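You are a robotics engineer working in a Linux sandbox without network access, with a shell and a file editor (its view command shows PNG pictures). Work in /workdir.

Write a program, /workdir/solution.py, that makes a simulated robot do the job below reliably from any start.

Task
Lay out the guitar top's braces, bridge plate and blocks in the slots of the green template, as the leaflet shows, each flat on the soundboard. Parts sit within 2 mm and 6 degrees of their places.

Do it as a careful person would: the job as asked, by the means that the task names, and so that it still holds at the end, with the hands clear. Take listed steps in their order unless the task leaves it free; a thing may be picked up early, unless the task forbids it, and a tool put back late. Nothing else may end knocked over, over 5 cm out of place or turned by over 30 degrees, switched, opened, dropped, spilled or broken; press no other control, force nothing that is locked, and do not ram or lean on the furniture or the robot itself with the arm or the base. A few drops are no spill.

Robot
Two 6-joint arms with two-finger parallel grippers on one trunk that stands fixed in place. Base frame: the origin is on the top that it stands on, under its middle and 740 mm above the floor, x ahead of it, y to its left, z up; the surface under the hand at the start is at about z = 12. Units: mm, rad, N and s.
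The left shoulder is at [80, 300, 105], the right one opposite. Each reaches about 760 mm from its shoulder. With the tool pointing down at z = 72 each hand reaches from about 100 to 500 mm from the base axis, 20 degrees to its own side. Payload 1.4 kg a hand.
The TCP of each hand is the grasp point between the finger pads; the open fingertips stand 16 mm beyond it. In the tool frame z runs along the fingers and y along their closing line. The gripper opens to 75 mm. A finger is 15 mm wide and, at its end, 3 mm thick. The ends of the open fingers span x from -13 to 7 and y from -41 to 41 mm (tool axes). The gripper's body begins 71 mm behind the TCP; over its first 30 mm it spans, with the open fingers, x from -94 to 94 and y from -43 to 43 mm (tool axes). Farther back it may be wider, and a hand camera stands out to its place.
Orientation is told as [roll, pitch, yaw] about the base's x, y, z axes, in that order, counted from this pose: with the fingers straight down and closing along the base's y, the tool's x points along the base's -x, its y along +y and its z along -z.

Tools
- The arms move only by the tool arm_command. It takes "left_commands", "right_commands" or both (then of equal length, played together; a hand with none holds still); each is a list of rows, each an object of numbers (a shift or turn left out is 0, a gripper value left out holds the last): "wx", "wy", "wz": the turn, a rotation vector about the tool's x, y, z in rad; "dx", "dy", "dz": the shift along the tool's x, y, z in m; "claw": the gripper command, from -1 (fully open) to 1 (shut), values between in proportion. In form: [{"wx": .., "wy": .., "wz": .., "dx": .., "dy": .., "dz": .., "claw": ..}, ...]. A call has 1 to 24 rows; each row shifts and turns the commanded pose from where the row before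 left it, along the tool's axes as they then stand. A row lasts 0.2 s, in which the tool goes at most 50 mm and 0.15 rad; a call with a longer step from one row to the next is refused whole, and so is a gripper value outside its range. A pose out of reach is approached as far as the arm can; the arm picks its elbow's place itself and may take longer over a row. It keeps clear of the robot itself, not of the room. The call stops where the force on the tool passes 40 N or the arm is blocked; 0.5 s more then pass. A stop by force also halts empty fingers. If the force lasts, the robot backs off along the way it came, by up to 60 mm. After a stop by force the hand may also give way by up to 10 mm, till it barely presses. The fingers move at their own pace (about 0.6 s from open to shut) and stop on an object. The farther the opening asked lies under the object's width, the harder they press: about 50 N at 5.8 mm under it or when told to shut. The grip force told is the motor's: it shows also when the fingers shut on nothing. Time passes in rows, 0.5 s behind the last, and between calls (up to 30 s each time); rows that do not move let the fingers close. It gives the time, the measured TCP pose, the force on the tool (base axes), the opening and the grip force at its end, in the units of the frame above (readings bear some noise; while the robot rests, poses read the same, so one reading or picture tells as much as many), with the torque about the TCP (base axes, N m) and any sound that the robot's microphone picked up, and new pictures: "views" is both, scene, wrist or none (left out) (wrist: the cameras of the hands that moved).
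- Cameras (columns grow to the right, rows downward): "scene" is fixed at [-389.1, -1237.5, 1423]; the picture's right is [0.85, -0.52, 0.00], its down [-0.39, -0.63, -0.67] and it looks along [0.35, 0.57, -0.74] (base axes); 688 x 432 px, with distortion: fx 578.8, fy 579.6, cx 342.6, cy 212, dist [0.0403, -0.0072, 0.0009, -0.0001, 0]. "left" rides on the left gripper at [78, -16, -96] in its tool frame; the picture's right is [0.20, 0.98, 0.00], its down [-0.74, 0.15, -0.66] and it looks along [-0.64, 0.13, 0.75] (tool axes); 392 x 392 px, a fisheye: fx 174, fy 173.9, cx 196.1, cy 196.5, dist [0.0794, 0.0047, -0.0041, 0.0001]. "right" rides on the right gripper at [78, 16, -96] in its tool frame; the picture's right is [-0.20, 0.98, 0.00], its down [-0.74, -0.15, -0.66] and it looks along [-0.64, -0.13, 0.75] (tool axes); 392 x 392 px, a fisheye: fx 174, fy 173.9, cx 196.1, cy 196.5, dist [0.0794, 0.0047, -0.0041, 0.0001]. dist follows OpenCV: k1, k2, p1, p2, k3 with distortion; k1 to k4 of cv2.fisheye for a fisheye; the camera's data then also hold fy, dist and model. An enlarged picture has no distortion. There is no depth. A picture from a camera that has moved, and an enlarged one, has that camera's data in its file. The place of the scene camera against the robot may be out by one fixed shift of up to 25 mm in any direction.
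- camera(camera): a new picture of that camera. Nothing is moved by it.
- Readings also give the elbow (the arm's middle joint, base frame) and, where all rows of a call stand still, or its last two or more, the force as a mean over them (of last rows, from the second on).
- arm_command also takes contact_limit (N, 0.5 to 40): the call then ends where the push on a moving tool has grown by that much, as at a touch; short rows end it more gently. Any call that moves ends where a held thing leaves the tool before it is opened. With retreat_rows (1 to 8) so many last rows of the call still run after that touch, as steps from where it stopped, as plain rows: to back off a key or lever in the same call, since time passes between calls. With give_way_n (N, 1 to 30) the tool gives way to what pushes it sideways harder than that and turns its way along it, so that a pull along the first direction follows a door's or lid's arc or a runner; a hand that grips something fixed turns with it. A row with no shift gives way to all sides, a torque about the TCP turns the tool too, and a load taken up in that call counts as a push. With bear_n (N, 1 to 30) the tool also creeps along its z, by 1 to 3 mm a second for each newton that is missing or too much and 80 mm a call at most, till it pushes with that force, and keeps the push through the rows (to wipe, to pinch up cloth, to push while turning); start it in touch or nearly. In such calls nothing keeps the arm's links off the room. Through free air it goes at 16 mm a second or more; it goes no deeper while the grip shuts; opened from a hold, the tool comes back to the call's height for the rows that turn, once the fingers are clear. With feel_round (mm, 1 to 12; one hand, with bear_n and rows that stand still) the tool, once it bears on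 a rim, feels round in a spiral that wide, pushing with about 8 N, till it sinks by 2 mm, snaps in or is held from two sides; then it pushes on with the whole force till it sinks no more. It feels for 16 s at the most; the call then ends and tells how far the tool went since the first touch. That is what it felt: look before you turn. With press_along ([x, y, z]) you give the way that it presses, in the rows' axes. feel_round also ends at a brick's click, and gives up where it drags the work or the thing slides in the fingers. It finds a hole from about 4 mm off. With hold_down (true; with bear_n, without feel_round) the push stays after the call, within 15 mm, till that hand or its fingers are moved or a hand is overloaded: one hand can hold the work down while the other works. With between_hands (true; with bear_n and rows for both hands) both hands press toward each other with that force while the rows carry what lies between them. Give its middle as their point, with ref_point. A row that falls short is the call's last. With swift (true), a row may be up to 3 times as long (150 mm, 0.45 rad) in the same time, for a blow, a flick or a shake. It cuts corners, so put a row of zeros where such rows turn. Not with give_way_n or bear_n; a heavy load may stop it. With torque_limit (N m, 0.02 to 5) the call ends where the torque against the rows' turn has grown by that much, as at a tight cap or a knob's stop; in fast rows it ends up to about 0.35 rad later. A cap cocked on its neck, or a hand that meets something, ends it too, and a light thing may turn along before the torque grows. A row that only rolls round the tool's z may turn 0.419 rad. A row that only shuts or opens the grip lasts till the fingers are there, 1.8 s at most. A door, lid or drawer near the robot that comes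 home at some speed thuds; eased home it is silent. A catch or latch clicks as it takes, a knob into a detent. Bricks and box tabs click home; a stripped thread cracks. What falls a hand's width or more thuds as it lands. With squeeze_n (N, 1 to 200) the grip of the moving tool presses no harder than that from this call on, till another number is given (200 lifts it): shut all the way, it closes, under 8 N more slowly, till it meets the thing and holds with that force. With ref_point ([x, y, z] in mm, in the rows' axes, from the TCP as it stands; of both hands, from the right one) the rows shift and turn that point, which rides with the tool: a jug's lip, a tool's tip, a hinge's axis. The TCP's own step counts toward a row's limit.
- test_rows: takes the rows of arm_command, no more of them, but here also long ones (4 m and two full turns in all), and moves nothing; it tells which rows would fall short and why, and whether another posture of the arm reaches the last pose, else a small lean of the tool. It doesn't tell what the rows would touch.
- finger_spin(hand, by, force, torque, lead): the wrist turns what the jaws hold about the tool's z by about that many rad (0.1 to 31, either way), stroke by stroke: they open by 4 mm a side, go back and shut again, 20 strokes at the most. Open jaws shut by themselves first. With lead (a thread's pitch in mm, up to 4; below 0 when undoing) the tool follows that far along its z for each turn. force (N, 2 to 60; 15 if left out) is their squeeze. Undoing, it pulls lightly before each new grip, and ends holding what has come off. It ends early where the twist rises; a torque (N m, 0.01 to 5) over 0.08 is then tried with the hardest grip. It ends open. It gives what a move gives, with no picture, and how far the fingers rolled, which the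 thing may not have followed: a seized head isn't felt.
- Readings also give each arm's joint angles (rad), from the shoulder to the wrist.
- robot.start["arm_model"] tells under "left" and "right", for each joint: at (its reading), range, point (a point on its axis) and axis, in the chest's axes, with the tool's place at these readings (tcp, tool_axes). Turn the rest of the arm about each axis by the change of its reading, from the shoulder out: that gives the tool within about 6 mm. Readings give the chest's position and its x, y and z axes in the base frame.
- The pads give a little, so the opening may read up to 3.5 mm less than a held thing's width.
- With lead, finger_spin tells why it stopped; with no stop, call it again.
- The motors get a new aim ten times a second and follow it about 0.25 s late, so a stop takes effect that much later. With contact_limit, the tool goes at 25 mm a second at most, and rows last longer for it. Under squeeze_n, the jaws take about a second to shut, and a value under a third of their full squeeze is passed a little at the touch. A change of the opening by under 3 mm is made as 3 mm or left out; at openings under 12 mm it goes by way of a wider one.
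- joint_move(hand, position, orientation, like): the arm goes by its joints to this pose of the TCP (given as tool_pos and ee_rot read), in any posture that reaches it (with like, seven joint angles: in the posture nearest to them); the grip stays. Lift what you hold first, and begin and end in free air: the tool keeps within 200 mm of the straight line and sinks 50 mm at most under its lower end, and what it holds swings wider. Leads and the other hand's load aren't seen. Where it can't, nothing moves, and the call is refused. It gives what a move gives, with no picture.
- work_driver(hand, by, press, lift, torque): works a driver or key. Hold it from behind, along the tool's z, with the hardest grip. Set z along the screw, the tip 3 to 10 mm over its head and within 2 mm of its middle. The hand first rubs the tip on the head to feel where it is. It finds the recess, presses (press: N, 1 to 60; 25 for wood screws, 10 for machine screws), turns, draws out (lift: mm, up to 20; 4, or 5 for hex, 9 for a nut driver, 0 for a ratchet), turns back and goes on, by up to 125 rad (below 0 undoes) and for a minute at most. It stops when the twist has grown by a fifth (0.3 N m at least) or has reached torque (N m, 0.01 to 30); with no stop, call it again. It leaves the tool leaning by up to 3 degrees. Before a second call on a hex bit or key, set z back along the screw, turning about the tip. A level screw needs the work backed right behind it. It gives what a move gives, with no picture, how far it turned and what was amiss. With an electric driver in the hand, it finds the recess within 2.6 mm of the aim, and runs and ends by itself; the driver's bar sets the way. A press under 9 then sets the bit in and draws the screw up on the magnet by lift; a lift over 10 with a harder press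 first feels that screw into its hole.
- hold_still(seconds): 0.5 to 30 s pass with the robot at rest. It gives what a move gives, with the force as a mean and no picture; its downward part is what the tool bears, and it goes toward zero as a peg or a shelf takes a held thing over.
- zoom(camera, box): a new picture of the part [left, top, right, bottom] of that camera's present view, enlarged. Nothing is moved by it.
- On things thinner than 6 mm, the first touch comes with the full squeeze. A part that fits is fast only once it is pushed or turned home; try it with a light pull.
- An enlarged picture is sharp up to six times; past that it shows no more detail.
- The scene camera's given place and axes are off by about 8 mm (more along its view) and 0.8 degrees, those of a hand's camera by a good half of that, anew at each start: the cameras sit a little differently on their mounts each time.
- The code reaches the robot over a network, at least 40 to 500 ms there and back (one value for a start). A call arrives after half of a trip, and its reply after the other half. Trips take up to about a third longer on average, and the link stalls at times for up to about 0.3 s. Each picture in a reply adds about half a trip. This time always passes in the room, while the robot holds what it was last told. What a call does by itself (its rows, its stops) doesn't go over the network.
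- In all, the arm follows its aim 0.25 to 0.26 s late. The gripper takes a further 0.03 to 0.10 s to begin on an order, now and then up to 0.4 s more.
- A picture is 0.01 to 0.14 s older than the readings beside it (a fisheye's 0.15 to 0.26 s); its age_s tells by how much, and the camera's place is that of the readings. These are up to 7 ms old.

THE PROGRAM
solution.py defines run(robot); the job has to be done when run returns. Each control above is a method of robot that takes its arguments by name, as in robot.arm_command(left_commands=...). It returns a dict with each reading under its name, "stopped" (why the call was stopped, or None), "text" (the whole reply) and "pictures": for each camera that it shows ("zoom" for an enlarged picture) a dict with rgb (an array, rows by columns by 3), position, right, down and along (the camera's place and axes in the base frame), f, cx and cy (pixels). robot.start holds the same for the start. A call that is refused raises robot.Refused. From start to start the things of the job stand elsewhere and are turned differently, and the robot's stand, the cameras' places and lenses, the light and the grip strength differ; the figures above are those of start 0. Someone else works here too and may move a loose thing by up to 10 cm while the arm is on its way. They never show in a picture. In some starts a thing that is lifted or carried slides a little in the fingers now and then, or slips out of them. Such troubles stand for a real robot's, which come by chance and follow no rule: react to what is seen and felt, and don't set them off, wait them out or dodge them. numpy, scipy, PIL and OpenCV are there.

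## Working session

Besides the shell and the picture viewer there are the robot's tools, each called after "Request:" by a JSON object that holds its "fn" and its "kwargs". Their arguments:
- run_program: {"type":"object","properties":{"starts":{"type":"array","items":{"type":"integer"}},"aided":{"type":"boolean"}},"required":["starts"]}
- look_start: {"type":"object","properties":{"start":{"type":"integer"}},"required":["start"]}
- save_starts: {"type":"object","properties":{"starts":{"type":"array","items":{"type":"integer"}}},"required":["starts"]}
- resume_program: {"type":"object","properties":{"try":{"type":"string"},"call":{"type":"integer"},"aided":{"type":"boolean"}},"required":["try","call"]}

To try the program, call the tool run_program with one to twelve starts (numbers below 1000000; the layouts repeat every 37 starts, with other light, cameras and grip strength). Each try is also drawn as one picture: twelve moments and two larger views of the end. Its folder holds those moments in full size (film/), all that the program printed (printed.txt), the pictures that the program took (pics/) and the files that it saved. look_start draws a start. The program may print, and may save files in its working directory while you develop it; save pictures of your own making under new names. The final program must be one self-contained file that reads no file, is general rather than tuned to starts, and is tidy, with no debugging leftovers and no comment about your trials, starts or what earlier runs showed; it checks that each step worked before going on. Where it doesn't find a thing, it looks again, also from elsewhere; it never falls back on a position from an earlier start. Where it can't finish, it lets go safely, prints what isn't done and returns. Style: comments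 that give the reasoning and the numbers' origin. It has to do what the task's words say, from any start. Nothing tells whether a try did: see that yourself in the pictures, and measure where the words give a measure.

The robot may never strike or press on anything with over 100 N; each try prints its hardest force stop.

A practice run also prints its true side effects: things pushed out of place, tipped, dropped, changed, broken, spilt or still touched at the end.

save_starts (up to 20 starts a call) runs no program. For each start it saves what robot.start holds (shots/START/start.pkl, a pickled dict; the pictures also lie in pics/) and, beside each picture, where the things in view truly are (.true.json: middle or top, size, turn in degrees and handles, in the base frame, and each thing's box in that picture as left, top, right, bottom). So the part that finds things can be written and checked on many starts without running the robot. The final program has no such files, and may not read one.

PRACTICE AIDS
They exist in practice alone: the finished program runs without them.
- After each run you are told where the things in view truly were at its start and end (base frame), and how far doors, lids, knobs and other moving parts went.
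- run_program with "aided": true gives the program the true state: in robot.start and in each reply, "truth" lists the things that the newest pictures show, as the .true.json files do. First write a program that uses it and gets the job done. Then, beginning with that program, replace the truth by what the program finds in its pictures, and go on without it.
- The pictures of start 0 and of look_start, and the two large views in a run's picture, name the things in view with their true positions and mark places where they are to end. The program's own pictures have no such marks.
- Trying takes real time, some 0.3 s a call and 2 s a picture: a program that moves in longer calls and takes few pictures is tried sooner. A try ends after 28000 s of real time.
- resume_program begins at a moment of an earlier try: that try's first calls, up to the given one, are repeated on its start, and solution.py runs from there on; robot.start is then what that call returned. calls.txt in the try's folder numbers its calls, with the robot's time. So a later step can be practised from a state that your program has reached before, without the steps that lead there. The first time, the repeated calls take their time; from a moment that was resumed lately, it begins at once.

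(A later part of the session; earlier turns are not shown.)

```bash
cd /workdir; for d in runs/021*; do grep -v "box\|sight\|mount" $d/log.txt | cut -c1-190 | sed "s/ brace//g"; done
```

```text
[57] begun 70.31
[62] recognise pale [276. -43. 7.] 225 []
[65] recognise pale [77. -132. 7.] 58 [('long finger', 0.12, 1.0, [1.1, -0.2]), ('maple spacer', 2.26, 0.72, [-2.6, 89.8]), ('maple spacer', 2.31, 0.7, [-6.6, -0.1])]
[69] recognise pale [114. 50. 7.] 40 [('short finger', 0.31, 1.0, [1.2, -0.0]), ('short finger', 2.32, 0.67, [3.7, 90.0])]
[72] recognise pale [255. 103. 7.] 144 [('flat', 0.74, 0.93, [5.1, 0.6]), ('flat', 0.79, 0.93, [5.0, -1.0]), ('short tone bar', 2.28, 0.6, [5.6, 0.3])]
[75] recognise red [261. 182. 20.] 81 [('neck block', 0.86, 0.87, [0.5, -0.1]), ('end block', 2.86, 0.49, [-5.9, -0.3]), ('neck block', 3.38, 0.47, [4.9, 90.3])]
[78] recognise pale [349. 289. 7.] 61 [('maple spacer', 0.29, 1.0, [1.8, 0.3]), ('maple spacer', 2.95, 0.56, [4.6, 90.2]), ('long finger', 2.97, 0.6, [11.8, 89.8])]
[81] recognise pale [349. 387. 7.] 61 [('maple spacer', 0.3, 1.0, [1.9, -0.4]), ('long finger', 2.81, 0.47, [8.2, 0.1]), ('long finger', 2.95, 0.6, [12.0, 90.0])]
[84] recognise pale [350. 284. 7.] 61 [('maple spacer', 0.23, 1.0, [1.6, 0.2]), ('long finger', 2.96, 0.6, [11.9, 89.9]), ('maple spacer', 3.06, 0.52, [4.5, 90.1])]
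[87] recognise pale [350. 386. 7.] 61 [('maple spacer', 0.3, 1.0, [2.5, -0.1]), ('long finger', 2.87, 0.47, [8.4, -0.2]), ('long finger', 2.93, 0.6, [12.5, 90.8])]
[90] recognise pale [349. 285. 7.] 61 [('maple spacer', 0.29, 1.0, [1.4, 0.3]), ('long finger', 2.86, 0.47, [7.5, -0.6]), ('long finger', 2.93, 0.6, [11.3, 90.6])]
[93] recognise pale [401. 347. 7.] 102 []
[96] recognise pale [349. 285. 7.] 61 [('maple spacer', 0.27, 1.0, [1.7, 0.2]), ('long finger', 2.82, 0.47, [7.8, -0.3]), ('long finger', 2.96, 0.6, [11.7, 90.6])]
[99] recognise pale [350. 386. 7.] 62 [('maple spacer', 0.3, 1.0, [2.4, -0.0]), ('long finger', 2.82, 0.47, [8.7, 0.1]), ('long finger', 2.96, 0.6, [12.8, 90.1])]
[102] recognise pale [349. 285. 7.] 60 [('maple spacer', 0.29, 1.0, [1.7, -0.0]), ('long finger', 2.87, 0.47, [7.8, -0.1]), ('long finger', 3.31, 0.47, [-2.2, 89.9])]
[105] recognise pale [411. 339. 7.] 98 []
[108] recognise pale [350. 389. 7.] 61 [('maple spacer', 0.36, 1.0, [2.4, -0.1]), ('long finger', 2.86, 0.47, [8.5, 0.4]), ('long finger', 2.97, 0.6, [12.4, 90.5])]
[111] recognise pale [350. 285. 7.] 61 [('maple spacer', 0.27, 1.0, [2.0, 0.4]), ('long finger', 2.79, 0.6, [12.5, 90.1]), ('long finger', 2.85, 0.47, [8.2, 0.4])]
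[114] recognise pale [349. 388. 7.] 61 [('maple spacer', 0.43, 1.0, [1.8, 0.3]), ('long finger', 2.84, 0.47, [7.8, -0.3]), ('long finger', 2.97, 0.6, [11.8, 90.4])]
[117] recognise red [322. 535. 20.] 102 [('end block', 3.35, 0.35, [3.5, 0.0])]
[120] recognise pale [349. 386. 7.] 61 [('maple spacer', 0.35, 1.0, [2.5, 0.1]), ('long finger', 2.81, 0.47, [8.7, 0.2]), ('long finger', 3.0, 0.6, [12.7, 89.9])]
[123] recognise pale [349. 285. 7.] 61 [('maple spacer', 0.27, 1.0, [1.1, 0.0]), ('long finger', 2.84, 0.47, [7.7, 0.0]), ('long finger', 2.92, 0.6, [11.4, 89.9])]
[126] recognise pale [349. 387. 7.] 61 [('maple spacer', 0.27, 1.0, [2.0, 0.2]), ('long finger', 2.81, 0.47, [8.4, -0.6]), ('long finger', 2.95, 0.6, [12.4, 90.2])]
[129] recognise pale [349. 284. 7.] 61 [('maple spacer', 0.26, 1.0, [1.8, 0.2]), ('long finger', 2.86, 0.47, [7.8, -0.3]), ('long finger', 2.95, 0.6, [11.9, 89.8])]
[132] recognise pale [402. 347. 7.] 99 []
[135] recognise pale [349. 284. 7.] 61 [('maple spacer', 0.25, 1.0, [1.7, -0.1]), ('long finger', 2.76, 0.48, [8.1, 0.3]), ('long finger', 2.84, 0.62, [11.8, 89.8])]
[138] recognise pale [349. 387. 7.] 61 [('maple spacer', 0.28, 1.0, [2.3, 0.2]), ('long finger', 2.84, 0.47, [8.5, 0.6]), ('long finger', 2.91, 0.6, [12.4, 90.4])]
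[141] recognise pale [348. 287. 7.] 61 [('maple spacer', 0.27, 1.0, [1.1, 0.2]), ('long finger', 2.83, 0.47, [7.4, -0.0]), ('long finger', 2.93, 0.6, [11.1, 90.4])]
[144] recognise pale [404. 350. 7.] 98 []
[147] recognise pale [348. 287. 7.] 61 [('maple spacer', 0.19, 1.0, [1.2, 0.3]), ('long finger', 2.83, 0.47, [7.7, 0.2]), ('long finger', 2.91, 0.6, [11.6, 90.3])]
[150] recognise pale [350. 387. 7.] 61 [('maple spacer', 0.34, 1.0, [2.2, -0.2]), ('long finger', 2.8, 0.47, [8.2, -0.0]), ('long finger', 2.97, 0.6, [12.2, 89.9])]
[153] recognise pale [350. 285. 7.] 60 [('maple spacer', 0.27, 1.0, [2.0, -0.7]), ('long finger', 2.71, 0.62, [12.4, 89.8]), ('long finger', 2.85, 0.47, [8.0, 0.4])]
[156] recognise pale [349. 388. 7.] 61 [('maple spacer', 0.28, 1.0, [2.7, 0.2]), ('long finger', 2.82, 0.47, [8.8, -0.3]), ('long finger', 2.98, 0.6, [12.8, 89.9])]
[159] recognise pale [349. 284. 7.] 61 [('maple spacer', 0.27, 1.0, [1.5, -0.2]), ('long finger', 2.82, 0.47, [7.6, -0.6]), ('long finger', 2.94, 0.6, [11.8, 90.5])]
[162] recognise pale [349. 388. 7.] 61 [('maple spacer', 0.17, 1.0, [2.7, 0.6]), ('long finger', 2.85, 0.47, [8.4, 0.0]), ('long finger', 2.96, 0.6, [12.3, 89.5])]
[165] recognise pale [348. 286. 7.] 61 [('maple spacer', 0.28, 1.0, [1.1, 0.0]), ('long finger', 2.86, 0.47, [7.3, -0.3]), ('long finger', 2.94, 0.6, [11.3, 90.2])]
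[168] recognise pale [402. 345. 7.] 98 []
[171] recognise pale [349. 284. 7.] 60 [('maple spacer', 0.28, 1.0, [1.7, 0.1]), ('long finger', 2.85, 0.47, [8.0, 0.2]), ('long finger', 2.93, 0.6, [12.1, 90.0])]
[174] recognise pale [349. 388. 7.] 61 [('maple spacer', 0.36, 1.0, [1.8, 0.0]), ('long finger', 2.8, 0.47, [8.0, -0.1]), ('long finger', 2.97, 0.6, [11.8, 89.9])]
[177] recognise red [322. 536. 20.] 103 []
[180] recognise pale [350. 386. 7.] 61 [('maple spacer', 0.34, 1.0, [2.3, -0.0]), ('long finger', 2.96, 0.55, [12.1, 90.1]), ('maple spacer', 3.03, 0.54, [5.2, 90.2])]
[183] recognise pale [349. 285. 7.] 61 [('maple spacer', 0.32, 1.0, [1.4, -0.1]), ('long finger', 2.95, 0.6, [11.6, 89.8])]
[186] recognise pale [402. 345. 7.] 101 []
[189] recognise pale [349. 386. 7.] 61 [('maple spacer', 0.3, 1.0, [2.6, 0.2]), ('long finger', 2.97, 0.6, [12.3, 89.3]), ('maple spacer', 3.11, 0.52, [5.2, 90.0])]
[192] recognise pale [349. 286. 7.] 60 [('maple spacer', 0.27, 1.0, [1.5, 0.2]), ('long finger', 2.72, 0.62, [12.2, 89.8]), ('long finger', 2.85, 0.47, [7.4, -0.1])]
[195] recognise pale [412. 339. 7.] 99 []
[198] recognise pale [349. 389. 7.] 61 [('maple spacer', 0.28, 1.0, [2.1, 0.3]), ('long finger', 2.84, 0.47, [8.3, 0.4]), ('long finger', 3.01, 0.6, [12.2, 89.3])]
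[201] recognise pale [350. 286. 7.] 61 [('maple spacer', 0.32, 1.0, [2.2, 0.3]), ('long finger', 2.65, 0.64, [12.8, 89.9]), ('long finger', 2.8, 0.48, [8.2, -0.1])]
[204] recognise pale [350. 388. 7.] 61 [('maple spacer', 0.33, 1.0, [2.1, -0.3]), ('long finger', 2.86, 0.47, [7.7, -0.1]), ('long finger', 3.33, 0.47, [2.4, 90.1])]
[207] recognise pale [350. 286. 7.] 61 [('maple spacer', 0.36, 1.0, [1.7, -0.0]), ('long finger', 2.82, 0.47, [7.8, 0.3]), ('long finger', 2.82, 0.6, [12.3, 89.5])]
[210] recognise pale [349. 388. 7.] 61 [('maple spacer', 0.27, 1.0, [2.0, 0.1]), ('long finger', 2.8, 0.47, [8.2, 0.2]), ('long finger', 2.96, 0.6, [12.4, 90.5])]
[213] recognise pale [348. 289. 7.] 61 [('maple spacer', 0.28, 1.0, [1.4, 0.1]), ('long finger', 2.87, 0.47, [7.7, -0.2]), ('long finger', 2.95, 0.6, [11.7, 90.2])]
[216] recognise pale [349. 389. 7.] 61 [('maple spacer', 0.34, 1.0, [2.8, -0.4]), ('long finger', 2.72, 0.53, [9.1, -0.6]), ('long finger', 2.96, 0.6, [12.8, 89.4])]
[219] recognise pale [349. 285. 7.] 61 [('maple spacer', 0.34, 1.0, [1.6, -0.2]), ('long finger', 2.86, 0.47, [7.8, 0.0]), ('long finger', 2.95, 0.6, [11.9, 89.5])]
[222] recognise pale [402. 345. 7.] 100 []
[225] recognise pale [350. 389. 7.] 61 [('maple spacer', 0.39, 1.0, [2.3, -0.2]), ('long finger', 2.85, 0.47, [8.0, 0.5]), ('long finger', 3.02, 0.6, [12.3, 89.8])]
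[228] recognise pale [350. 286. 7.] 61 [('maple spacer', 0.36, 1.0, [1.8, 0.0]), ('long finger', 2.83, 0.47, [7.8, -0.2]), ('long finger', 2.96, 0.6, [11.8, 89.8])]
[231] recognise pale [349. 389. 7.] 61 [('maple spacer', 0.31, 1.0, [2.1, -0.2]), ('long finger', 2.88, 0.47, [8.1, -0.2]), ('long finger', 2.94, 0.6, [12.5, 90.7])]
[234] recognise red [322. 527. 20.] 101 [('end block', 3.37, 0.35, [3.6, -0.3])]
[239] recognise pale [350. 387. 7.] 61 [('maple spacer', 0.34, 1.0, [1.9, 0.1]), ('long finger', 2.67, 0.53, [8.0, 0.0]), ('long finger', 2.81, 0.6, [12.1, 89.5])]
[242] recognise pale [411. 339. 7.] 98 []
[245] recognise pale [350. 386. 7.] 61 [('maple spacer', 0.34, 1.0, [2.4, 0.1]), ('long finger', 2.8, 0.47, [8.6, 0.0]), ('long finger', 2.96, 0.6, [12.5, 90.2])]
[248] recognise pale [350. 286. 7.] 61 [('maple spacer', 0.31, 1.0, [1.4, 0.1]), ('long finger', 2.75, 0.62, [12.2, 90.3]), ('long finger', 2.88, 0.47, [7.5, -0.0])]
[251] recognise pale [349. 389. 7.] 61 [('maple spacer', 0.18, 1.0, [1.8, 0.9]), ('long finger', 2.77, 0.48, [7.9, 0.2]), ('long finger', 2.99, 0.6, [11.8, 90.0])]
[254] recognise red [323. 539. 20.] 101 []
[257] recognise pale [350. 386. 7.] 61 [('maple spacer', 0.3, 1.0, [2.6, 0.1]), ('long finger', 2.72, 0.52, [8.9, -0.4]), ('long finger', 2.96, 0.6, [12.6, 90.2])]
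[260] recognise pale [350. 286. 7.] 60 [('maple spacer', 0.3, 1.0, [1.5, 0.1]), ('long finger', 2.72, 0.62, [12.2, 89.8]), ('long finger', 2.81, 0.47, [7.7, 0.1])]
[263] recognise pale [349. 387. 7.] 61 [('maple spacer', 0.26, 1.0, [2.5, 0.2]), ('long finger', 2.95, 0.6, [12.6, 89.7]), ('maple spacer', 3.05, 0.52, [5.2, 90.0])]
[266] recognise pale [350. 286. 7.] 61 [('maple spacer', 0.29, 1.0, [1.4, 0.4]), ('long finger', 2.7, 0.62, [12.0, 89.9]), ('long finger', 2.83, 0.47, [7.5, 0.1])]
[269] recognise pale [411. 335. 7.] 103 []
[272] recognise pale [349. 387. 7.] 62 [('maple spacer', 0.32, 1.0, [2.7, -0.2]), ('long finger', 2.86, 0.47, [8.8, -0.0]), ('long finger', 2.95, 0.6, [13.0, 90.2])]
[275] recognise pale [349. 284. 7.] 61 [('maple spacer', 0.21, 1.0, [1.3, -0.6]), ('long finger', 2.8, 0.47, [7.5, 0.5]), ('long finger', 2.95, 0.6, [11.4, 89.8])]
[278] recognise pale [402. 349. 7.] 100 []
[281] recognise pale [349. 286. 7.] 61 [('maple spacer', 0.3, 1.0, [1.6, -0.0]), ('long finger', 2.96, 0.6, [11.9, 89.6]), ('maple spacer', 3.07, 0.52, [4.6, 90.1])]
[284] recognise pale [349. 387. 7.] 61 [('maple spacer', 0.28, 1.0, [2.4, 0.3]), ('long finger', 2.77, 0.47, [8.4, 0.1]), ('long finger', 2.97, 0.6, [12.3, 90.3])]
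[287] recognise pale [349. 284. 7.] 60 [('maple spacer', 0.3, 1.0, [1.2, -0.0]), ('long finger', 2.8, 0.48, [7.5, -0.2]), ('long finger', 2.95, 0.6, [11.4, 89.9])]
[290] recognise pale [404. 344. 7.] 101 []
[293] recognise pale [349. 291. 7.] 61 [('maple spacer', 0.24, 1.0, [1.8, -0.1]), ('long finger', 2.87, 0.45, [8.1, -0.1]), ('long finger', 2.88, 0.6, [11.9, 90.1])]
[296] recognise pale [424. 354. 7.] 55 []
[299] recognise pale [350. 387. 7.] 61 [('maple spacer', 0.24, 1.0, [2.5, 0.4]), ('long finger', 2.88, 0.47, [8.4, -0.2]), ('long finger', 2.93, 0.6, [12.5, 90.3])]
[299] FOUND long finger [-12. -1. 1.] 0 [-0.2 -0.3]
[299] FOUND short finger [-9. -0. 1.] 180 [-0. 0.]
[299] FOUND flat [-8. 0. 0.] -180 [0.6 -3.6]
[299] FOUND neck block [-8. 2. 1.] -179 [-0.1 -0.4]
[299] MISSING ['bridge plate', 'lower cross', 'upper cross', 'long finger', 'short finger', 'long tone bar', 'short tone bar', 'transverse bar', 'end block']
[300] CHECKPOINT
[300] end: pics 187 clock 393.1 real 300.24 cpu 54.52
[59] begun 72.36
[59] no place to look from
[62] recognise pale [290. -120. 7.] 41 [('short finger', 0.38, 1.0, [2.2, -0.3]), ('long finger', 1.73, 0.74, [0.1, -0.1]), ('short finger', 3.26, 0.52, [3.1, 90.0])]
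[67] recognise pale [224. -81. 7.] 278 [('lower cross', 1.34, 0.82, [1.6, -0.4]), ('lower cross', 3.81, 0.39, [3.3, 90.2])]
[68] notch [0.52 -0.01 -0. 0. ] [247.2 -83.2 1.6 -0.4 -0.2 -2.5]
[71] recognise pale [319. -37. 7.] 140 [('flat', 1.71, 0.71, [0.1, -1.0]), ('flat', 1.76, 0.71, [-0.0, 0.2]), ('short tone bar', 2.32, 0.58, [6.0, -0.4])]
[75] recognise pale [158. 81. 7.] 188 [('transverse bar', 0.59, 0.95, [-0.7, 0.0]), ('long tone bar', 2.35, 0.65, [9.2, -0.0]), ('transverse bar', 2.46, 0.7, [-0.2, 90.7])]
[78] recognise pale [353. 186. 7.] 61 [('maple spacer', 0.19, 1.0, [2.0, -0.2]), ('maple spacer', 3.02, 0.52, [4.7, 89.9]), ('long finger', 3.27, 0.47, [-1.4, 89.9])]
[81] recognise pale [355. 288. 7.] 61 [('maple spacer', 0.17, 1.0, [2.6, -0.4]), ('maple spacer', 3.07, 0.52, [5.3, 90.0]), ('long finger', 3.25, 0.47, [0.9, 90.0])]
[84] recognise pale [352. 184. 7.] 61 [('maple spacer', 0.26, 1.0, [1.4, 0.4]), ('long finger', 2.73, 0.62, [12.0, 89.9]), ('long finger', 2.83, 0.47, [7.2, 0.1])]
[87] recognise pale [354. 286. 7.] 61 [('maple spacer', 0.26, 1.0, [2.0, 0.0]), ('long finger', 2.81, 0.48, [8.1, -0.2]), ('maple spacer', 3.08, 0.52, [4.7, 89.5])]
[90] recognise pale [352. 186. 7.] 61 [('maple spacer', 0.22, 1.0, [1.2, -0.2]), ('maple spacer', 3.06, 0.52, [3.7, 90.0]), ('long finger', 3.22, 0.48, [-1.1, 90.3])]
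[93] recognise pale [354. 287. 7.] 60 [('maple spacer', 0.3, 1.0, [1.8, -0.2]), ('long finger', 2.73, 0.62, [12.5, 90.5]), ('long finger', 2.83, 0.47, [8.3, -0.7])]
[96] recognise pale [352. 185. 7.] 61 [('maple spacer', 0.32, 1.0, [1.3, 0.1]), ('long finger', 2.91, 0.47, [6.9, -0.0]), ('maple spacer', 3.11, 0.52, [4.1, 89.9])]
[99] recognise pale [353. 285. 7.] 61 [('maple spacer', 0.33, 1.0, [1.9, -0.1]), ('long finger', 2.64, 0.64, [12.4, 90.1])]
[102] recognise pale [353. 183. 7.] 61 [('maple spacer', 0.23, 1.0, [1.7, -0.1]), ('long finger', 2.72, 0.62, [12.3, 90.2]), ('long finger', 2.87, 0.47, [7.6, -0.0])]
[105] recognise pale [354. 287. 7.] 61 [('maple spacer', 0.24, 1.0, [1.9, -0.1]), ('long finger', 2.72, 0.62, [12.8, 90.5]), ('long finger', 2.81, 0.47, [8.7, 0.1])]
[108] recognise pale [352. 185. 7.] 61 [('maple spacer', 0.22, 1.0, [1.6, -0.1]), ('long finger', 2.84, 0.47, [7.6, -0.1]), ('long finger', 3.28, 0.47, [-0.5, 89.4])]
[111] recognise pale [355. 288. 7.] 61 [('maple spacer', 0.24, 1.0, [2.3, 0.2]), ('long finger', 2.73, 0.62, [12.9, 89.8]), ('long finger', 2.83, 0.47, [8.3, 0.0])]
[114] recognise pale [352. 187. 7.] 61 [('maple spacer', 0.26, 1.0, [1.6, 0.2]), ('long finger', 2.85, 0.47, [7.8, -0.0]), ('long finger', 3.26, 0.47, [-0.8, 90.0])]
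[117] recognise pale [353. 284. 7.] 61 [('maple spacer', 0.27, 1.0, [1.8, -0.0]), ('long finger', 2.75, 0.62, [12.2, 90.2]), ('long finger', 2.82, 0.47, [7.7, 0.2])]
[120] recognise pale [352. 186. 7.] 61 [('maple spacer', 0.18, 1.0, [1.3, -0.4]), ('long finger', 2.66, 0.64, [11.7, 90.1]), ('long finger', 2.9, 0.47, [7.2, 0.1])]
[123] recognise pale [353. 286. 7.] 61 [('maple spacer', 0.22, 1.0, [2.3, 0.1]), ('long finger', 2.79, 0.6, [12.8, 90.0]), ('long finger', 2.84, 0.47, [8.2, -0.0])]
[126] recognise pale [352. 185. 7.] 61 [('maple spacer', 0.35, 1.0, [1.7, -0.3]), ('long finger', 2.79, 0.6, [12.6, 90.4]), ('maple spacer', 3.01, 0.52, [4.5, 90.0])]
[129] recognise pale [354. 288. 7.] 60 [('maple spacer', 0.17, 1.0, [2.1, -0.4]), ('long finger', 2.73, 0.62, [12.5, 89.7]), ('long finger', 2.86, 0.45, [8.3, 0.4])]
[132] recognise pale [352. 183. 7.] 61 [('maple spacer', 0.28, 1.0, [1.4, -0.1]), ('long finger', 2.69, 0.55, [8.0, -0.0]), ('long finger', 2.72, 0.62, [12.3, 90.4])]
[135] recognise pale [353. 285. 7.] 60 [('maple spacer', 0.25, 1.0, [1.5, -0.0]), ('long finger', 2.72, 0.62, [12.3, 90.0])]
[138] recognise pale [353. 183. 7.] 61 [('maple spacer', 0.24, 1.0, [2.1, 0.0]), ('long finger', 2.73, 0.62, [12.5, 90.1]), ('long finger', 2.79, 0.48, [8.3, 0.5])]
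[141] recognise pale [353. 284. 7.] 60 [('maple spacer', 0.27, 1.0, [1.2, 0.2]), ('long finger', 2.78, 0.62, [12.0, 90.1]), ('long finger', 2.83, 0.47, [7.6, 0.1])]
[144] recognise red [324. 431. 20.] 100 []
[149] recognise pale [353. 283. 7.] 60 [('maple spacer', 0.34, 1.0, [1.3, 0.1]), ('long finger', 2.67, 0.64, [12.1, 90.2]), ('long finger', 2.81, 0.47, [7.5, 0.8])]
[152] recognise red [325. 426. 20.] 102 []
[157] recognise pale [353. 285. 7.] 61 [('maple spacer', 0.23, 1.0, [2.1, 0.2]), ('long finger', 2.8, 0.6, [12.4, 90.1]), ('maple spacer', 3.09, 0.52, [5.0, 90.1])]
[160] recognise pale [352. 182. 7.] 61 [('maple spacer', 0.27, 1.0, [2.1, -0.1]), ('long finger', 2.75, 0.62, [12.9, 90.3]), ('long finger', 2.77, 0.48, [8.3, -0.2])]
[163] recognise pale [353. 285. 7.] 61 [('maple spacer', 0.26, 1.0, [1.7, -0.0]), ('long finger', 2.67, 0.64, [12.2, 90.0]), ('long finger', 2.87, 0.47, [7.7, -0.0])]
[166] recognise red [324. 426. 20.] 101 [('bridge plate', 3.39, 0.36, [-4.5, -0.3])]
[171] recognise pale [353. 283. 7.] 60 [('maple spacer', 0.18, 1.0, [1.5, 0.7]), ('long finger', 2.64, 0.53, [7.6, -0.1]), ('long finger', 2.73, 0.62, [11.9, 90.3])]
[174] recognise red [325. 425. 20.] 101 []
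[179] recognise pale [353. 283. 7.] 61 [('maple spacer', 0.25, 1.0, [1.9, 0.2]), ('long finger', 2.68, 0.64, [12.4, 89.7]), ('maple spacer', 2.96, 0.56, [4.8, 89.9])]
[182] recognise red [325. 429. 20.] 101 [('neck block', 3.4, 0.36, [-7.1, -0.6])]
[187] recognise pale [354. 286. 7.] 61 [('maple spacer', 0.28, 1.0, [2.2, -0.0]), ('long finger', 2.8, 0.47, [8.2, 0.0]), ('long finger', 2.82, 0.6, [12.8, 89.7])]
[190] recognise pale [352. 185. 7.] 61 [('maple spacer', 0.23, 1.0, [1.4, -0.1]), ('long finger', 2.79, 0.47, [7.5, -0.2]), ('long finger', 3.29, 0.45, [1.9, 90.4])]
[193] recognise pale [353. 284. 7.] 60 [('maple spacer', 0.32, 1.0, [1.6, 0.1]), ('long finger', 2.86, 0.47, [7.4, -0.1]), ('long finger', 3.29, 0.48, [0.9, 90.3])]
[198] recognise red [324. 428. 20.] 101 []
[205] recognise red [326. 436. 20.] 101 []
[212] recognise red [324. 430. 20.] 102 []
[217] recognise pale [354. 286. 7.] 61 [('maple spacer', 0.2, 1.0, [2.1, 0.4]), ('long finger', 2.7, 0.62, [12.6, 90.5]), ('long finger', 2.75, 0.53, [8.4, -0.1])]
[220] recognise pale [353. 182. 7.] 60 [('maple spacer', 0.24, 1.0, [2.2, 0.2]), ('long finger', 2.72, 0.64, [13.0, 89.9]), ('long finger', 2.82, 0.47, [8.3, -0.0])]
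[223] recognise pale [353. 284. 7.] 61 [('maple spacer', 0.28, 1.0, [1.9, -0.2]), ('long finger', 2.83, 0.47, [8.1, -0.3]), ('maple spacer', 2.99, 0.52, [4.7, 89.8])]
[226] recognise red [324. 432. 20.] 101 [('end block', 3.27, 0.38, [-7.6, -0.5])]
[231] recognise pale [354. 286. 7.] 61 [('maple spacer', 0.24, 1.0, [2.0, 0.0]), ('long finger', 2.73, 0.62, [12.7, 90.6]), ('maple spacer', 2.97, 0.54, [5.0, 90.2])]
[234] recognise pale [352. 187. 7.] 61 [('maple spacer', 0.2, 1.0, [1.2, -0.2]), ('long finger', 2.73, 0.62, [11.4, 89.7]), ('maple spacer', 3.04, 0.52, [4.0, 90.0])]
[237] recognise pale [354. 288. 7.] 60 [('maple spacer', 0.26, 1.0, [2.0, -0.0]), ('long finger', 2.81, 0.6, [12.6, 90.3]), ('long finger', 2.87, 0.47, [7.9, 0.0])]
[240] recognise pale [352. 187. 7.] 61 [('maple spacer', 0.22, 1.0, [1.3, 0.0]), ('long finger', 2.68, 0.64, [12.1, 89.9])]
[243] recognise pale [354. 288. 7.] 61 [('maple spacer', 0.23, 1.0, [2.1, -0.1]), ('long finger', 2.68, 0.64, [12.8, 89.8]), ('long finger', 2.74, 0.48, [8.2, -0.1])]
[246] recognise pale [352. 186. 7.] 61 [('maple spacer', 0.22, 1.0, [1.4, -0.3]), ('long finger', 2.75, 0.62, [11.8, 89.9]), ('long finger', 2.88, 0.47, [7.2, 0.1])]
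[249] recognise pale [354. 288. 7.] 61 [('maple spacer', 0.21, 1.0, [1.9, -0.1]), ('long finger', 2.73, 0.62, [12.5, 90.0]), ('long finger', 2.87, 0.47, [7.9, -0.0])]
[252] recognise pale [352. 185. 7.] 61 [('maple spacer', 0.27, 1.0, [1.5, 0.2]), ('maple spacer', 3.0, 0.52, [4.2, 90.2]), ('long finger', 3.22, 0.48, [-0.3, 90.0])]
[255] recognise pale [353. 284. 7.] 60 [('maple spacer', 0.22, 1.0, [2.0, 0.4]), ('long finger', 2.81, 0.6, [12.4, 89.8]), ('long finger', 2.84, 0.47, [7.9, -0.1])]
[258] recognise red [325. 433. 20.] 102 [('neck block', 3.5, 0.33, [-9.3, -0.4])]
[261] recognise pale [353. 284. 7.] 61 [('maple spacer', 0.36, 1.0, [1.1, 0.3]), ('long finger', 2.65, 0.64, [11.6, 90.0]), ('long finger', 2.75, 0.53, [7.5, -0.1])]
[264] recognise red [324. 428. 20.] 102 [('end block', 3.35, 0.35, [2.3, -0.2]), ('bridge plate', 3.44, 0.36, [-3.7, 0.3]), ('end block', 3.51, 0.43, [7.3, 89.4])]
[269] recognise pale [354. 286. 7.] 61 [('maple spacer', 0.29, 1.0, [2.0, 0.4]), ('maple spacer', 2.99, 0.54, [5.0, 90.2]), ('long finger', 3.08, 0.48, [-0.7, -0.1])]
[272] recognise pale [352. 184. 7.] 60 [('maple spacer', 0.25, 1.0, [1.3, 0.0]), ('long finger', 2.66, 0.64, [12.2, 90.6]), ('long finger', 2.75, 0.48, [7.5, -0.3])]
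[275] recognise pale [353. 285. 7.] 61 [('maple spacer', 0.19, 1.0, [1.6, -0.5]), ('long finger', 2.85, 0.47, [8.2, -0.1]), ('maple spacer', 3.13, 0.52, [4.4, 90.0])]
[278] recognise pale [352. 184. 7.] 61 [('maple spacer', 0.28, 1.0, [1.7, 0.1]), ('long finger', 2.73, 0.64, [12.4, 89.9]), ('long finger', 2.89, 0.47, [8.0, 0.3])]
[281] recognise pale [353. 284. 7.] 61 [('maple spacer', 0.32, 1.0, [2.0, 0.1]), ('long finger', 2.67, 0.64, [12.6, 90.3]), ('maple spacer', 3.07, 0.52, [4.7, 90.2])]
[284] recognise red [325. 427. 20.] 101 [('end block', 3.34, 0.35, [3.2, 0.3])]
[289] recognise pale [354. 286. 7.] 61 [('maple spacer', 0.2, 1.0, [2.1, -0.1]), ('long finger', 2.62, 0.64, [12.6, 89.9]), ('long finger', 2.75, 0.53, [8.6, 0.2])]
[289] FOUND short finger [-5. -2. 2.] 0 [-0.3 -0.1]
[289] FOUND lower cross [-9. -1. 2.] 0 [-0.4 -0.2]
[289] FOUND flat [-9. -2. 0.] 0 [-1. -0.1]
[289] FOUND transverse bar [-6. -2. -1.] 180 [0. 0.1]
[289] MISSING ['bridge plate', 'upper cross', 'long finger', 'long finger', 'short finger', 'long tone bar', 'short tone bar', 'neck block', 'end block']
[290] CHECKPOINT
[290] end: pics 175 clock 393.9 real 297.78 cpu 53.41
```

```bash
cd /workdir && ls && wc -l src/* dev/*.py && cat build.py
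```

```text
build.py
dev
pics
runs
shots
solution.py
src
start0
view
   177 src/10_geometry.py
   104 src/20_kit.py
   319 src/30_vision.py
   157 src/35_parts.py
   216 src/40_arm.py
   168 src/50_space.py
    49 src/55_grasps.py
   254 src/60_survey.py
   144 src/70_handling.py
    12 dev/an2.py
    28 dev/an3.py
    36 dev/an4.py
    21 dev/camx.py
    84 dev/devlog.py
    19 dev/e5.py
    28 dev/e6.py
     7 dev/e7.py
    29 dev/e8.py
     3 dev/e9.py
    21 dev/exp1.py
    20 dev/exp2.py
    27 dev/exp3.py
    29 dev/exp4.py
    80 dev/kin.py
    27 dev/layouts.py
    48 dev/lib.py
    16 dev/mont.py
    18 dev/plot.py
    22 dev/t1.py
     6 dev/t10.py
    29 dev/t11.py
    17 dev/t12.py
    19 dev/t13.py
     5 dev/t14.py
    14 dev/t15.py
    37 dev/t16.py
    15 dev/t17.py
    36 dev/t2.py
    10 dev/t3.py
    36 dev/t4.py
    11 dev/t5.py
    17 dev/t6.py
     8 dev/t7.py
    23 dev/t8.py
    15 dev/t9.py
    62 dev/tfit0.py
    74 dev/tm.py
    10 dev/tr.py
    12 dev/v1.py
  2619 total
"""python build.py [experiment.py] -> solution.py ; python build.py final -> without the DEV lines"""
import glob,sys,re
text=''.join(open(f).read() for f in sorted(glob.glob('/workdir/src/*.py')))
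arg=sys.argv[1] if len(sys.argv)>1 else ''
if arg=='final':
    text=''.join(l for l in text.splitlines(True) if '#DEV' not in l)
else:
    text+='\n'+open('/workdir/dev/devlog.py').read()
    if arg: text+='\n'+open(arg).read()
    text+='\nrun=dev_wrap(run)\n'
compile(text,'solution.py','exec')
open('/workdir/solution.py','w').write(text); print(len(text.splitlines()),'lines')
```

```bash
cd /workdir && cat src/00* src/10* src/20*
```

```text
import itertools

import cv2
import numpy as np
from scipy.ndimage import distance_transform_edt, gaussian_filter1d, map_coordinates
from scipy.optimize import least_squares
from scipy.sparse.csgraph import dijkstra
from scipy.spatial import ConvexHull
from scipy.spatial.transform import Rotation

# ----------------------------------------------------------------------------------------------
# Geometry. Units are mm and rad; a pose is a 4 x 4 matrix.
# ----------------------------------------------------------------------------------------------

UP = np.array([0.0, 0.0, 1.0])
TOOL_DOWN = np.diag([-1.0, 1.0, -1.0, 1.0])  # the tool's axes at zero roll, pitch and yaw


def shift(x=0.0, y=0.0, z=0.0):
    """A translation; arrays give a stack of them."""
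    pose = np.tile(np.eye(4), np.broadcast(x, y, z).shape + (1, 1))
    pose[..., 0, 3], pose[..., 1, 3], pose[..., 2, 3] = x, y, z
    return pose


def turn(axis, angle):
    """A rotation about x, y or z (axis 0, 1, 2); an array gives a stack of them."""
    i, j = (axis + 1) % 3, (axis + 2) % 3
    pose = np.tile(np.eye(4), np.shape(angle) + (1, 1))
    pose[..., i, i] = pose[..., j, j] = np.cos(angle)
    pose[..., j, i] = np.sin(angle)
    pose[..., i, j] = -pose[..., j, i]
    return pose


def flat_pose(x, y, z, yaw):
    return shift(x, y, z) @ turn(2, yaw)


def frame(axes, origin):
    """The pose whose axes are nearest to the given columns."""
    u, _, v = np.linalg.svd(axes)
    pose = shift(*origin)
    pose[:3, :3] = u @ v
    return pose


def inverse(pose):
    return np.linalg.inv(pose)


def place(pose, points):
    return np.asarray(points, float) @ pose[:3, :3].T + pose[:3, 3]


def place_each(poses, points):
    return points @ np.swapaxes(poses[..., :3, :3], -1, -2) + poses[..., None, :3, 3]


def from_twist(twist):
    """A pose from six numbers: a shift and a rotation vector."""
    pose = np.eye(4)
    pose[:3, 3] = twist[:3]
    pose[:3, :3] = cv2.Rodrigues(np.array(twist[3:6], float))[0]
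    return pose


def to_twist(pose):
    return np.concatenate([pose[..., :3, 3], Rotation.from_matrix(pose[..., :3, :3]).as_rotvec()], -1)


def yaw_of(pose):
    return np.arctan2(pose[1, 0], pose[0, 0])


def norm(vectors):
    return np.linalg.norm(vectors, axis=-1)


def unit(vectors):
    return vectors / (norm(vectors)[..., None] + 1e-12)


def dot(a, b):
    return (a * b).sum(-1)


def wrap(angle):
    return (angle + np.pi) % (2 * np.pi) - np.pi


def grown(points, margin):
    return (points[:, None] + margin * np.vstack([np.eye(3), -np.eye(3)])).reshape(-1, 3)


def segment_distance(points, a, b):
    along = np.clip(dot(points - a, b - a) / (dot(b - a, b - a) + 1e-9), 0, 1)
    return norm(points - a - along[..., None] * (b - a))


def box_distance(points, pose, low, high):
    """Distance from a box given in the axes of a pose; below zero inside it."""
    local = place(inverse(pose), points)
    beyond = np.maximum(low - local, local - high)
    return norm(np.maximum(beyond, 0)) + np.minimum(beyond.max(-1), 0)


class Linkage:
    """Closed-form kinematics of one arm, with its lengths and ranges from the robot's arm_model.

    The six angles are: azimuth, three bends in the arm's upright plane, the hand's sideways
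    lean and its spin. The last two axes meet in one point, the wrist, which lies in that plane.
    """

    def __init__(self, model, chest):
        real = [i for i, (low, high) in enumerate(model["range"]) if high > low]
        points = place(chest, model["point"])[real]
        axes = np.array(model["axis"])[real] @ chest[:3, :3].T
        tool = chest @ frame(np.transpose(model["tool_axes"]), model["tcp"])
        wrist = points[5] + axes[5] * dot(points[4] - points[5], axes[5])
        self.foot = np.array([*points[0, :2], 0.0])
        self.shoulder = shift(norm(points[1, :2] - points[0, :2]), 0, points[1, 2])
        self.lengths = norm(np.diff([*points[1:4], wrist], axis=0))
        self.wrist_in_tool = place(inverse(tool), wrist)
        angles = self.solve(tool)
        sense = np.sign(dot(self.jacobian(angles)[3:].T, axes))
        spans = np.array(model["range"])[real] - np.array(model["at"])[real, None]
        self.low, self.high = np.sort(angles[:, None] + sense[:, None] * spans).T

    def frames(self, q):
        """The frames at the foot, shoulder, elbow, forearm's end, wrist and TCP."""
        q = np.asarray(q, float)
        foot = shift(*self.foot) @ turn(2, q[..., 0])
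        shoulder = foot @ self.shoulder @ turn(1, q[..., 1])
        elbow = shoulder @ shift(z=self.lengths[0]) @ turn(1, q[..., 2])
        forearm = elbow @ shift(z=self.lengths[1]) @ turn(1, q[..., 3] - np.pi)
        wrist = forearm @ shift(z=-self.lengths[2]) @ turn(0, q[..., 4])
        tool = wrist @ turn(2, q[..., 5]) @ TOOL_DOWN @ shift(*-self.wrist_in_tool)
        return foot, shoulder, elbow, forearm, wrist, tool

    def tool(self, q):
        return self.frames(q)[-1]

    def jacobian(self, q):
        """Shift of the TCP and turn of the tool (base axes) for each joint's turn."""
        frames = self.frames(q)
        columns = []
        for link, axis in ((0, 2), (1, 1), (2, 1), (3, 1), (4, 0), (4, 2)):
            direction = frames[link][:3, axis]
            columns.append([*np.cross(direction, frames[-1][:3, 3] - frames[link][:3, 3]), *direction])
        return np.transpose(columns)

    def solve(self, tool):
        """Joint angles for tool poses; for those out of reach the elbow comes out straight."""
        wrist = tool[..., :3, 3] + tool[..., :3, :3] @ self.wrist_in_tool - self.foot
        azimuth = np.arctan2(wrist[..., 1], wrist[..., 0])
        hand = turn(2, -azimuth) @ tool @ TOOL_DOWN
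        pitch = np.arctan2(hand[..., 0, 2], hand[..., 2, 2])
        lean = -np.arcsin(np.clip(hand[..., 1, 2], -1, 1))
        spin = np.arctan2(hand[..., 1, 0], hand[..., 1, 1])
        upper, fore, last = self.lengths
        out = norm(wrist[..., :2]) + last * np.sin(pitch) - self.shoulder[0, 3]
        up = wrist[..., 2] + last * np.cos(pitch) - self.shoulder[2, 3]
        cosine = (out ** 2 + up ** 2 - upper ** 2 - fore ** 2) / (2 * upper * fore)
        elbow = np.arccos(np.clip(cosine, -1, 1))
        shoulder = np.arctan2(out, up) - np.arctan2(fore * np.sin(elbow), upper + fore * np.cos(elbow))
        return np.stack([azimuth, shoulder, elbow, np.pi + pitch - shoulder - elbow, lean, spin], -1)

    def sag(self, q):
        """How far the joints give, unread, under the hand's weight: in proportion to its lever."""
        upper, fore, last = np.moveaxis(np.sin(np.cumsum(q[..., 1:4], -1)) * (self.lengths + (0, 0, 56)), -1, 0)
        levers = [0 * last, upper + fore + last, fore + last, last, -56 * np.sin(q[..., 4]), 0 * last]
        return np.stack(levers, -1) * [0, 3e-5, 3e-5, 8e-5, 24e-5, 0]  # rad per mm, measured with the cameras

    def room(self, q):
        """The angle left to the nearest limit. A nearly straight elbow counts as one: it steers badly."""
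        return np.minimum(np.minimum(q - self.low, self.high - q).min(-1), q[..., 2] - 0.3)


# ----------------------------------------------------------------------------------------------
# The kit, measured in enlarged pictures of the parts and the template.
# A part's frame lies in the middle of its underside: x along it, y across it (the way it is
# gripped), z up. The template's frame lies on its upper face where the two long slots cross,
# with x toward the end block.
# ----------------------------------------------------------------------------------------------

TEMPLATE_HEIGHT = 19.0  # upper face over the bench
SLOT_DEPTH = 4.0
BOARD = (np.array([-190.0, -159.0, -TEMPLATE_HEIGHT]), np.array([230.0, 159.0, 0.0]))  # with all on it
SOUND_HOLE = (-64.0, 35.0)  # x of its middle, radius
HALF_OUTLINE = np.array([
    (-183.1, 0.0), (-182.5, 24.0), (-181.0, 43.0), (-178.7, 58.5), (-176.1, 69.8), (-171.6, 80.4),
    (-164.6, 90.8), (-155.6, 99.9), (-145.4, 107.4), (-135.2, 112.4), (-123.1, 115.6), (-110.5, 116.1),
    (-98.0, 114.4), (-86.6, 112.0), (-75.5, 108.8), (-65.8, 105.1), (-56.2, 100.5), (-47.0, 97.9),
    (-37.5, 97.1), (-29.5, 98.2), (-20.5, 101.3), (-12.2, 104.9), (-3.4, 109.3), (5.5, 114.4),
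    (14.0, 119.9), (23.6, 125.4), (35.4, 131.4), (45.4, 136.0), (57.3, 140.8), (68.5, 144.4),
    (81.1, 147.5), (93.0, 149.6), (105.7, 150.9), (119.4, 150.9), (131.4, 149.7), (143.3, 147.3),
    (156.3, 143.4), (167.8, 137.8), (178.5, 130.0), (188.2, 120.4), (197.0, 108.8), (203.9, 97.4),
    (210.0, 84.4), (214.8, 70.5), (218.2, 55.6), (220.5, 41.0), (222.1, 25.2), (222.9, 10.0), (223.0, 0.0)])
OUTLINE = np.vstack([HALF_OUTLINE, HALF_OUTLINE[-2:0:-1] * [1, -1]])
NOTCH_X = -40.0  # both cross braces are notched 100 mm from their end at the sound hole
STAND_HEIGHT = 7.0  # of the stands on which the thin parts are served
LOW_THINGS = 32.0  # the height of everything on the bench but the blocks and the leaflets
TOE_HEIGHT = 5.4  # of a tapered part at its ends
EDGE_ROUNDING = 0.7


class Shape:
    """A wooden part, taken as convex. A tapered one's top slopes down toward both ends."""

    def __init__(self, name, size, wood, tapered=False, notch=None, footprint=None, play=(0.6, 0.4)):
        self.name, self.wood, self.notch = name, wood, notch
        self.size = np.array(size, float)
        self.length, self.width, self.height = self.size
        self.taper = min(0.3 * self.length, 55.0) if tapered else 0.0  # the length of a slope
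        self.play = np.array(play)  # room in its slot at each end and each side
        self.thin = self.height < 8  # little of it stands out of the slot
        self.reversible = notch is None and footprint is None
        if footprint is None:
            footprint = np.array([(1, 1), (-1, 1), (-1, -1), (1, -1)]) * self.size[:2] / 2
        self.footprint = np.array(footprint, float)
        levels = [(0, 0), (0, TOE_HEIGHT), (self.taper, self.height)] if tapered else [(0, 0), (0, self.height)]
        self.corners = np.array([(x - np.sign(x) * inset, y, z) for inset, z in levels for x, y in self.footprint])
        self.middle = np.array([0, 0, self.height / 2])
        spine = np.linspace(-self.length / 2, self.length / 2, int(self.length / 20) + 2)[1:-1]
        self.outline = np.vstack([self.corners, np.outer(spine, (1, 0, 0))])  # for clearance checks
        hull = ConvexHull(self.corners)
        self.planes = np.unique(hull.equations.round(6), axis=0)
        # Points along all edges, each with the edge's direction and the normals of its two faces.
        on_plane = np.abs(self.corners @ self.planes[:, :3].T + self.planes[:, 3]) < 1e-2
        samples = []
        for i, j in itertools.combinations(range(len(self.corners)), 2):
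            faces = self.planes[on_plane[i] & on_plane[j], :3]
            if len(faces) == 2:
                span = self.corners[j] - self.corners[i]
                count = int(np.clip(np.sqrt(4 * norm(span)), 2, norm(span) / 1.2))
                for along in np.linspace(1.2, norm(span) - 1.2, count):
                    samples.append([self.corners[i] + unit(span) * along, unit(span), *faces])
        self.edge_points, self.edge_ways, self.faces_a, self.faces_b = np.transpose(samples, (1, 0, 2))

    def distance(self, points):
        """About how far points (in the part's frame) lie outside it; never too much."""
        return (points @ self.planes[:, :3].T + self.planes[:, 3]).max(-1)


FLAT_BRACE = Shape("flat brace", (140, 15, 6.5), "pale")
BRIDGE_PLATE = Shape("bridge plate", (112, 34, 4), "red", play=(0.5, 0.5),
                     footprint=[(56, -17), (56, -11), (28, 17), (-28, 17), (-56, -11), (-56, -17)])
LOWER_CROSS = Shape("lower cross brace", (280, 8, 16), "pale", tapered=True, notch="up")
UPPER_CROSS = Shape("upper cross brace", (280, 8, 16), "pale", tapered=True, notch="down")
LONG_FINGER = Shape("long finger brace", (58, 7, 12), "pale", tapered=True)
SHORT_FINGER = Shape("short finger brace", (40, 7, 12), "pale", tapered=True)
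LONG_TONE = Shape("long tone bar", (170, 7, 14), "pale", tapered=True)
SHORT_TONE = Shape("short tone bar", (130, 7, 14), "pale", tapered=True)
TRANSVERSE = Shape("transverse bar", (190, 12, 16), "pale", tapered=True)
NECK_BLOCK = Shape("neck block", (56, 26, 58), "red", play=(0.4, 0.6))
END_BLOCK = Shape("end block", (56, 15, 66), "red", play=(0.4, 0.6))
SPACER = Shape("maple spacer", (60, 5, 9), "pale")  # of another kit, but easily taken for a finger brace


class Slot:
    def __init__(self, shape, turned, x, y, yaw):
        """A slot at (x, y, yaw in degrees) in the template's axes turned by so many degrees."""
        self.shape = shape
        self.seat = turn(2, np.radians(turned)) @ flat_pose(x, y, -SLOT_DEPTH, np.radians(yaw))
        rim = shape.footprint * (1 + 2 * shape.play / shape.size[:2])
        self.rim = place(self.seat, np.c_[rim, np.zeros(len(rim))])[:, :2]


# In the order of the leaflet's steps 2 to 8.
SLOTS = [
    Slot(FLAT_BRACE, 0, -137, 0, 90), Slot(BRIDGE_PLATE, 0, 59, 0, 90),
    Slot(LOWER_CROSS, 45, 40, 0, 0),
    Slot(UPPER_CROSS, -45, 40, 0, 0),
    Slot(LONG_FINGER, 45, 84, 38, 90), Slot(SHORT_FINGER, 45, 130, 29, 90),
    Slot(LONG_FINGER, -45, 84, -38, 90), Slot(SHORT_FINGER, -45, 130, -29, 90),
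    Slot(LONG_TONE, 0, 125, -12, -70), Slot(SHORT_TONE, 0, 152, 30, -70),
    Slot(TRANSVERSE, 0, -114, 0, 90),
    Slot(NECK_BLOCK, 0, -163, 0, 90), Slot(END_BLOCK, 0, 208, 0, 90),
]
SHAPES = list(dict.fromkeys(slot.shape for slot in SLOTS))cat: 'src/00*': No such file or directory
```

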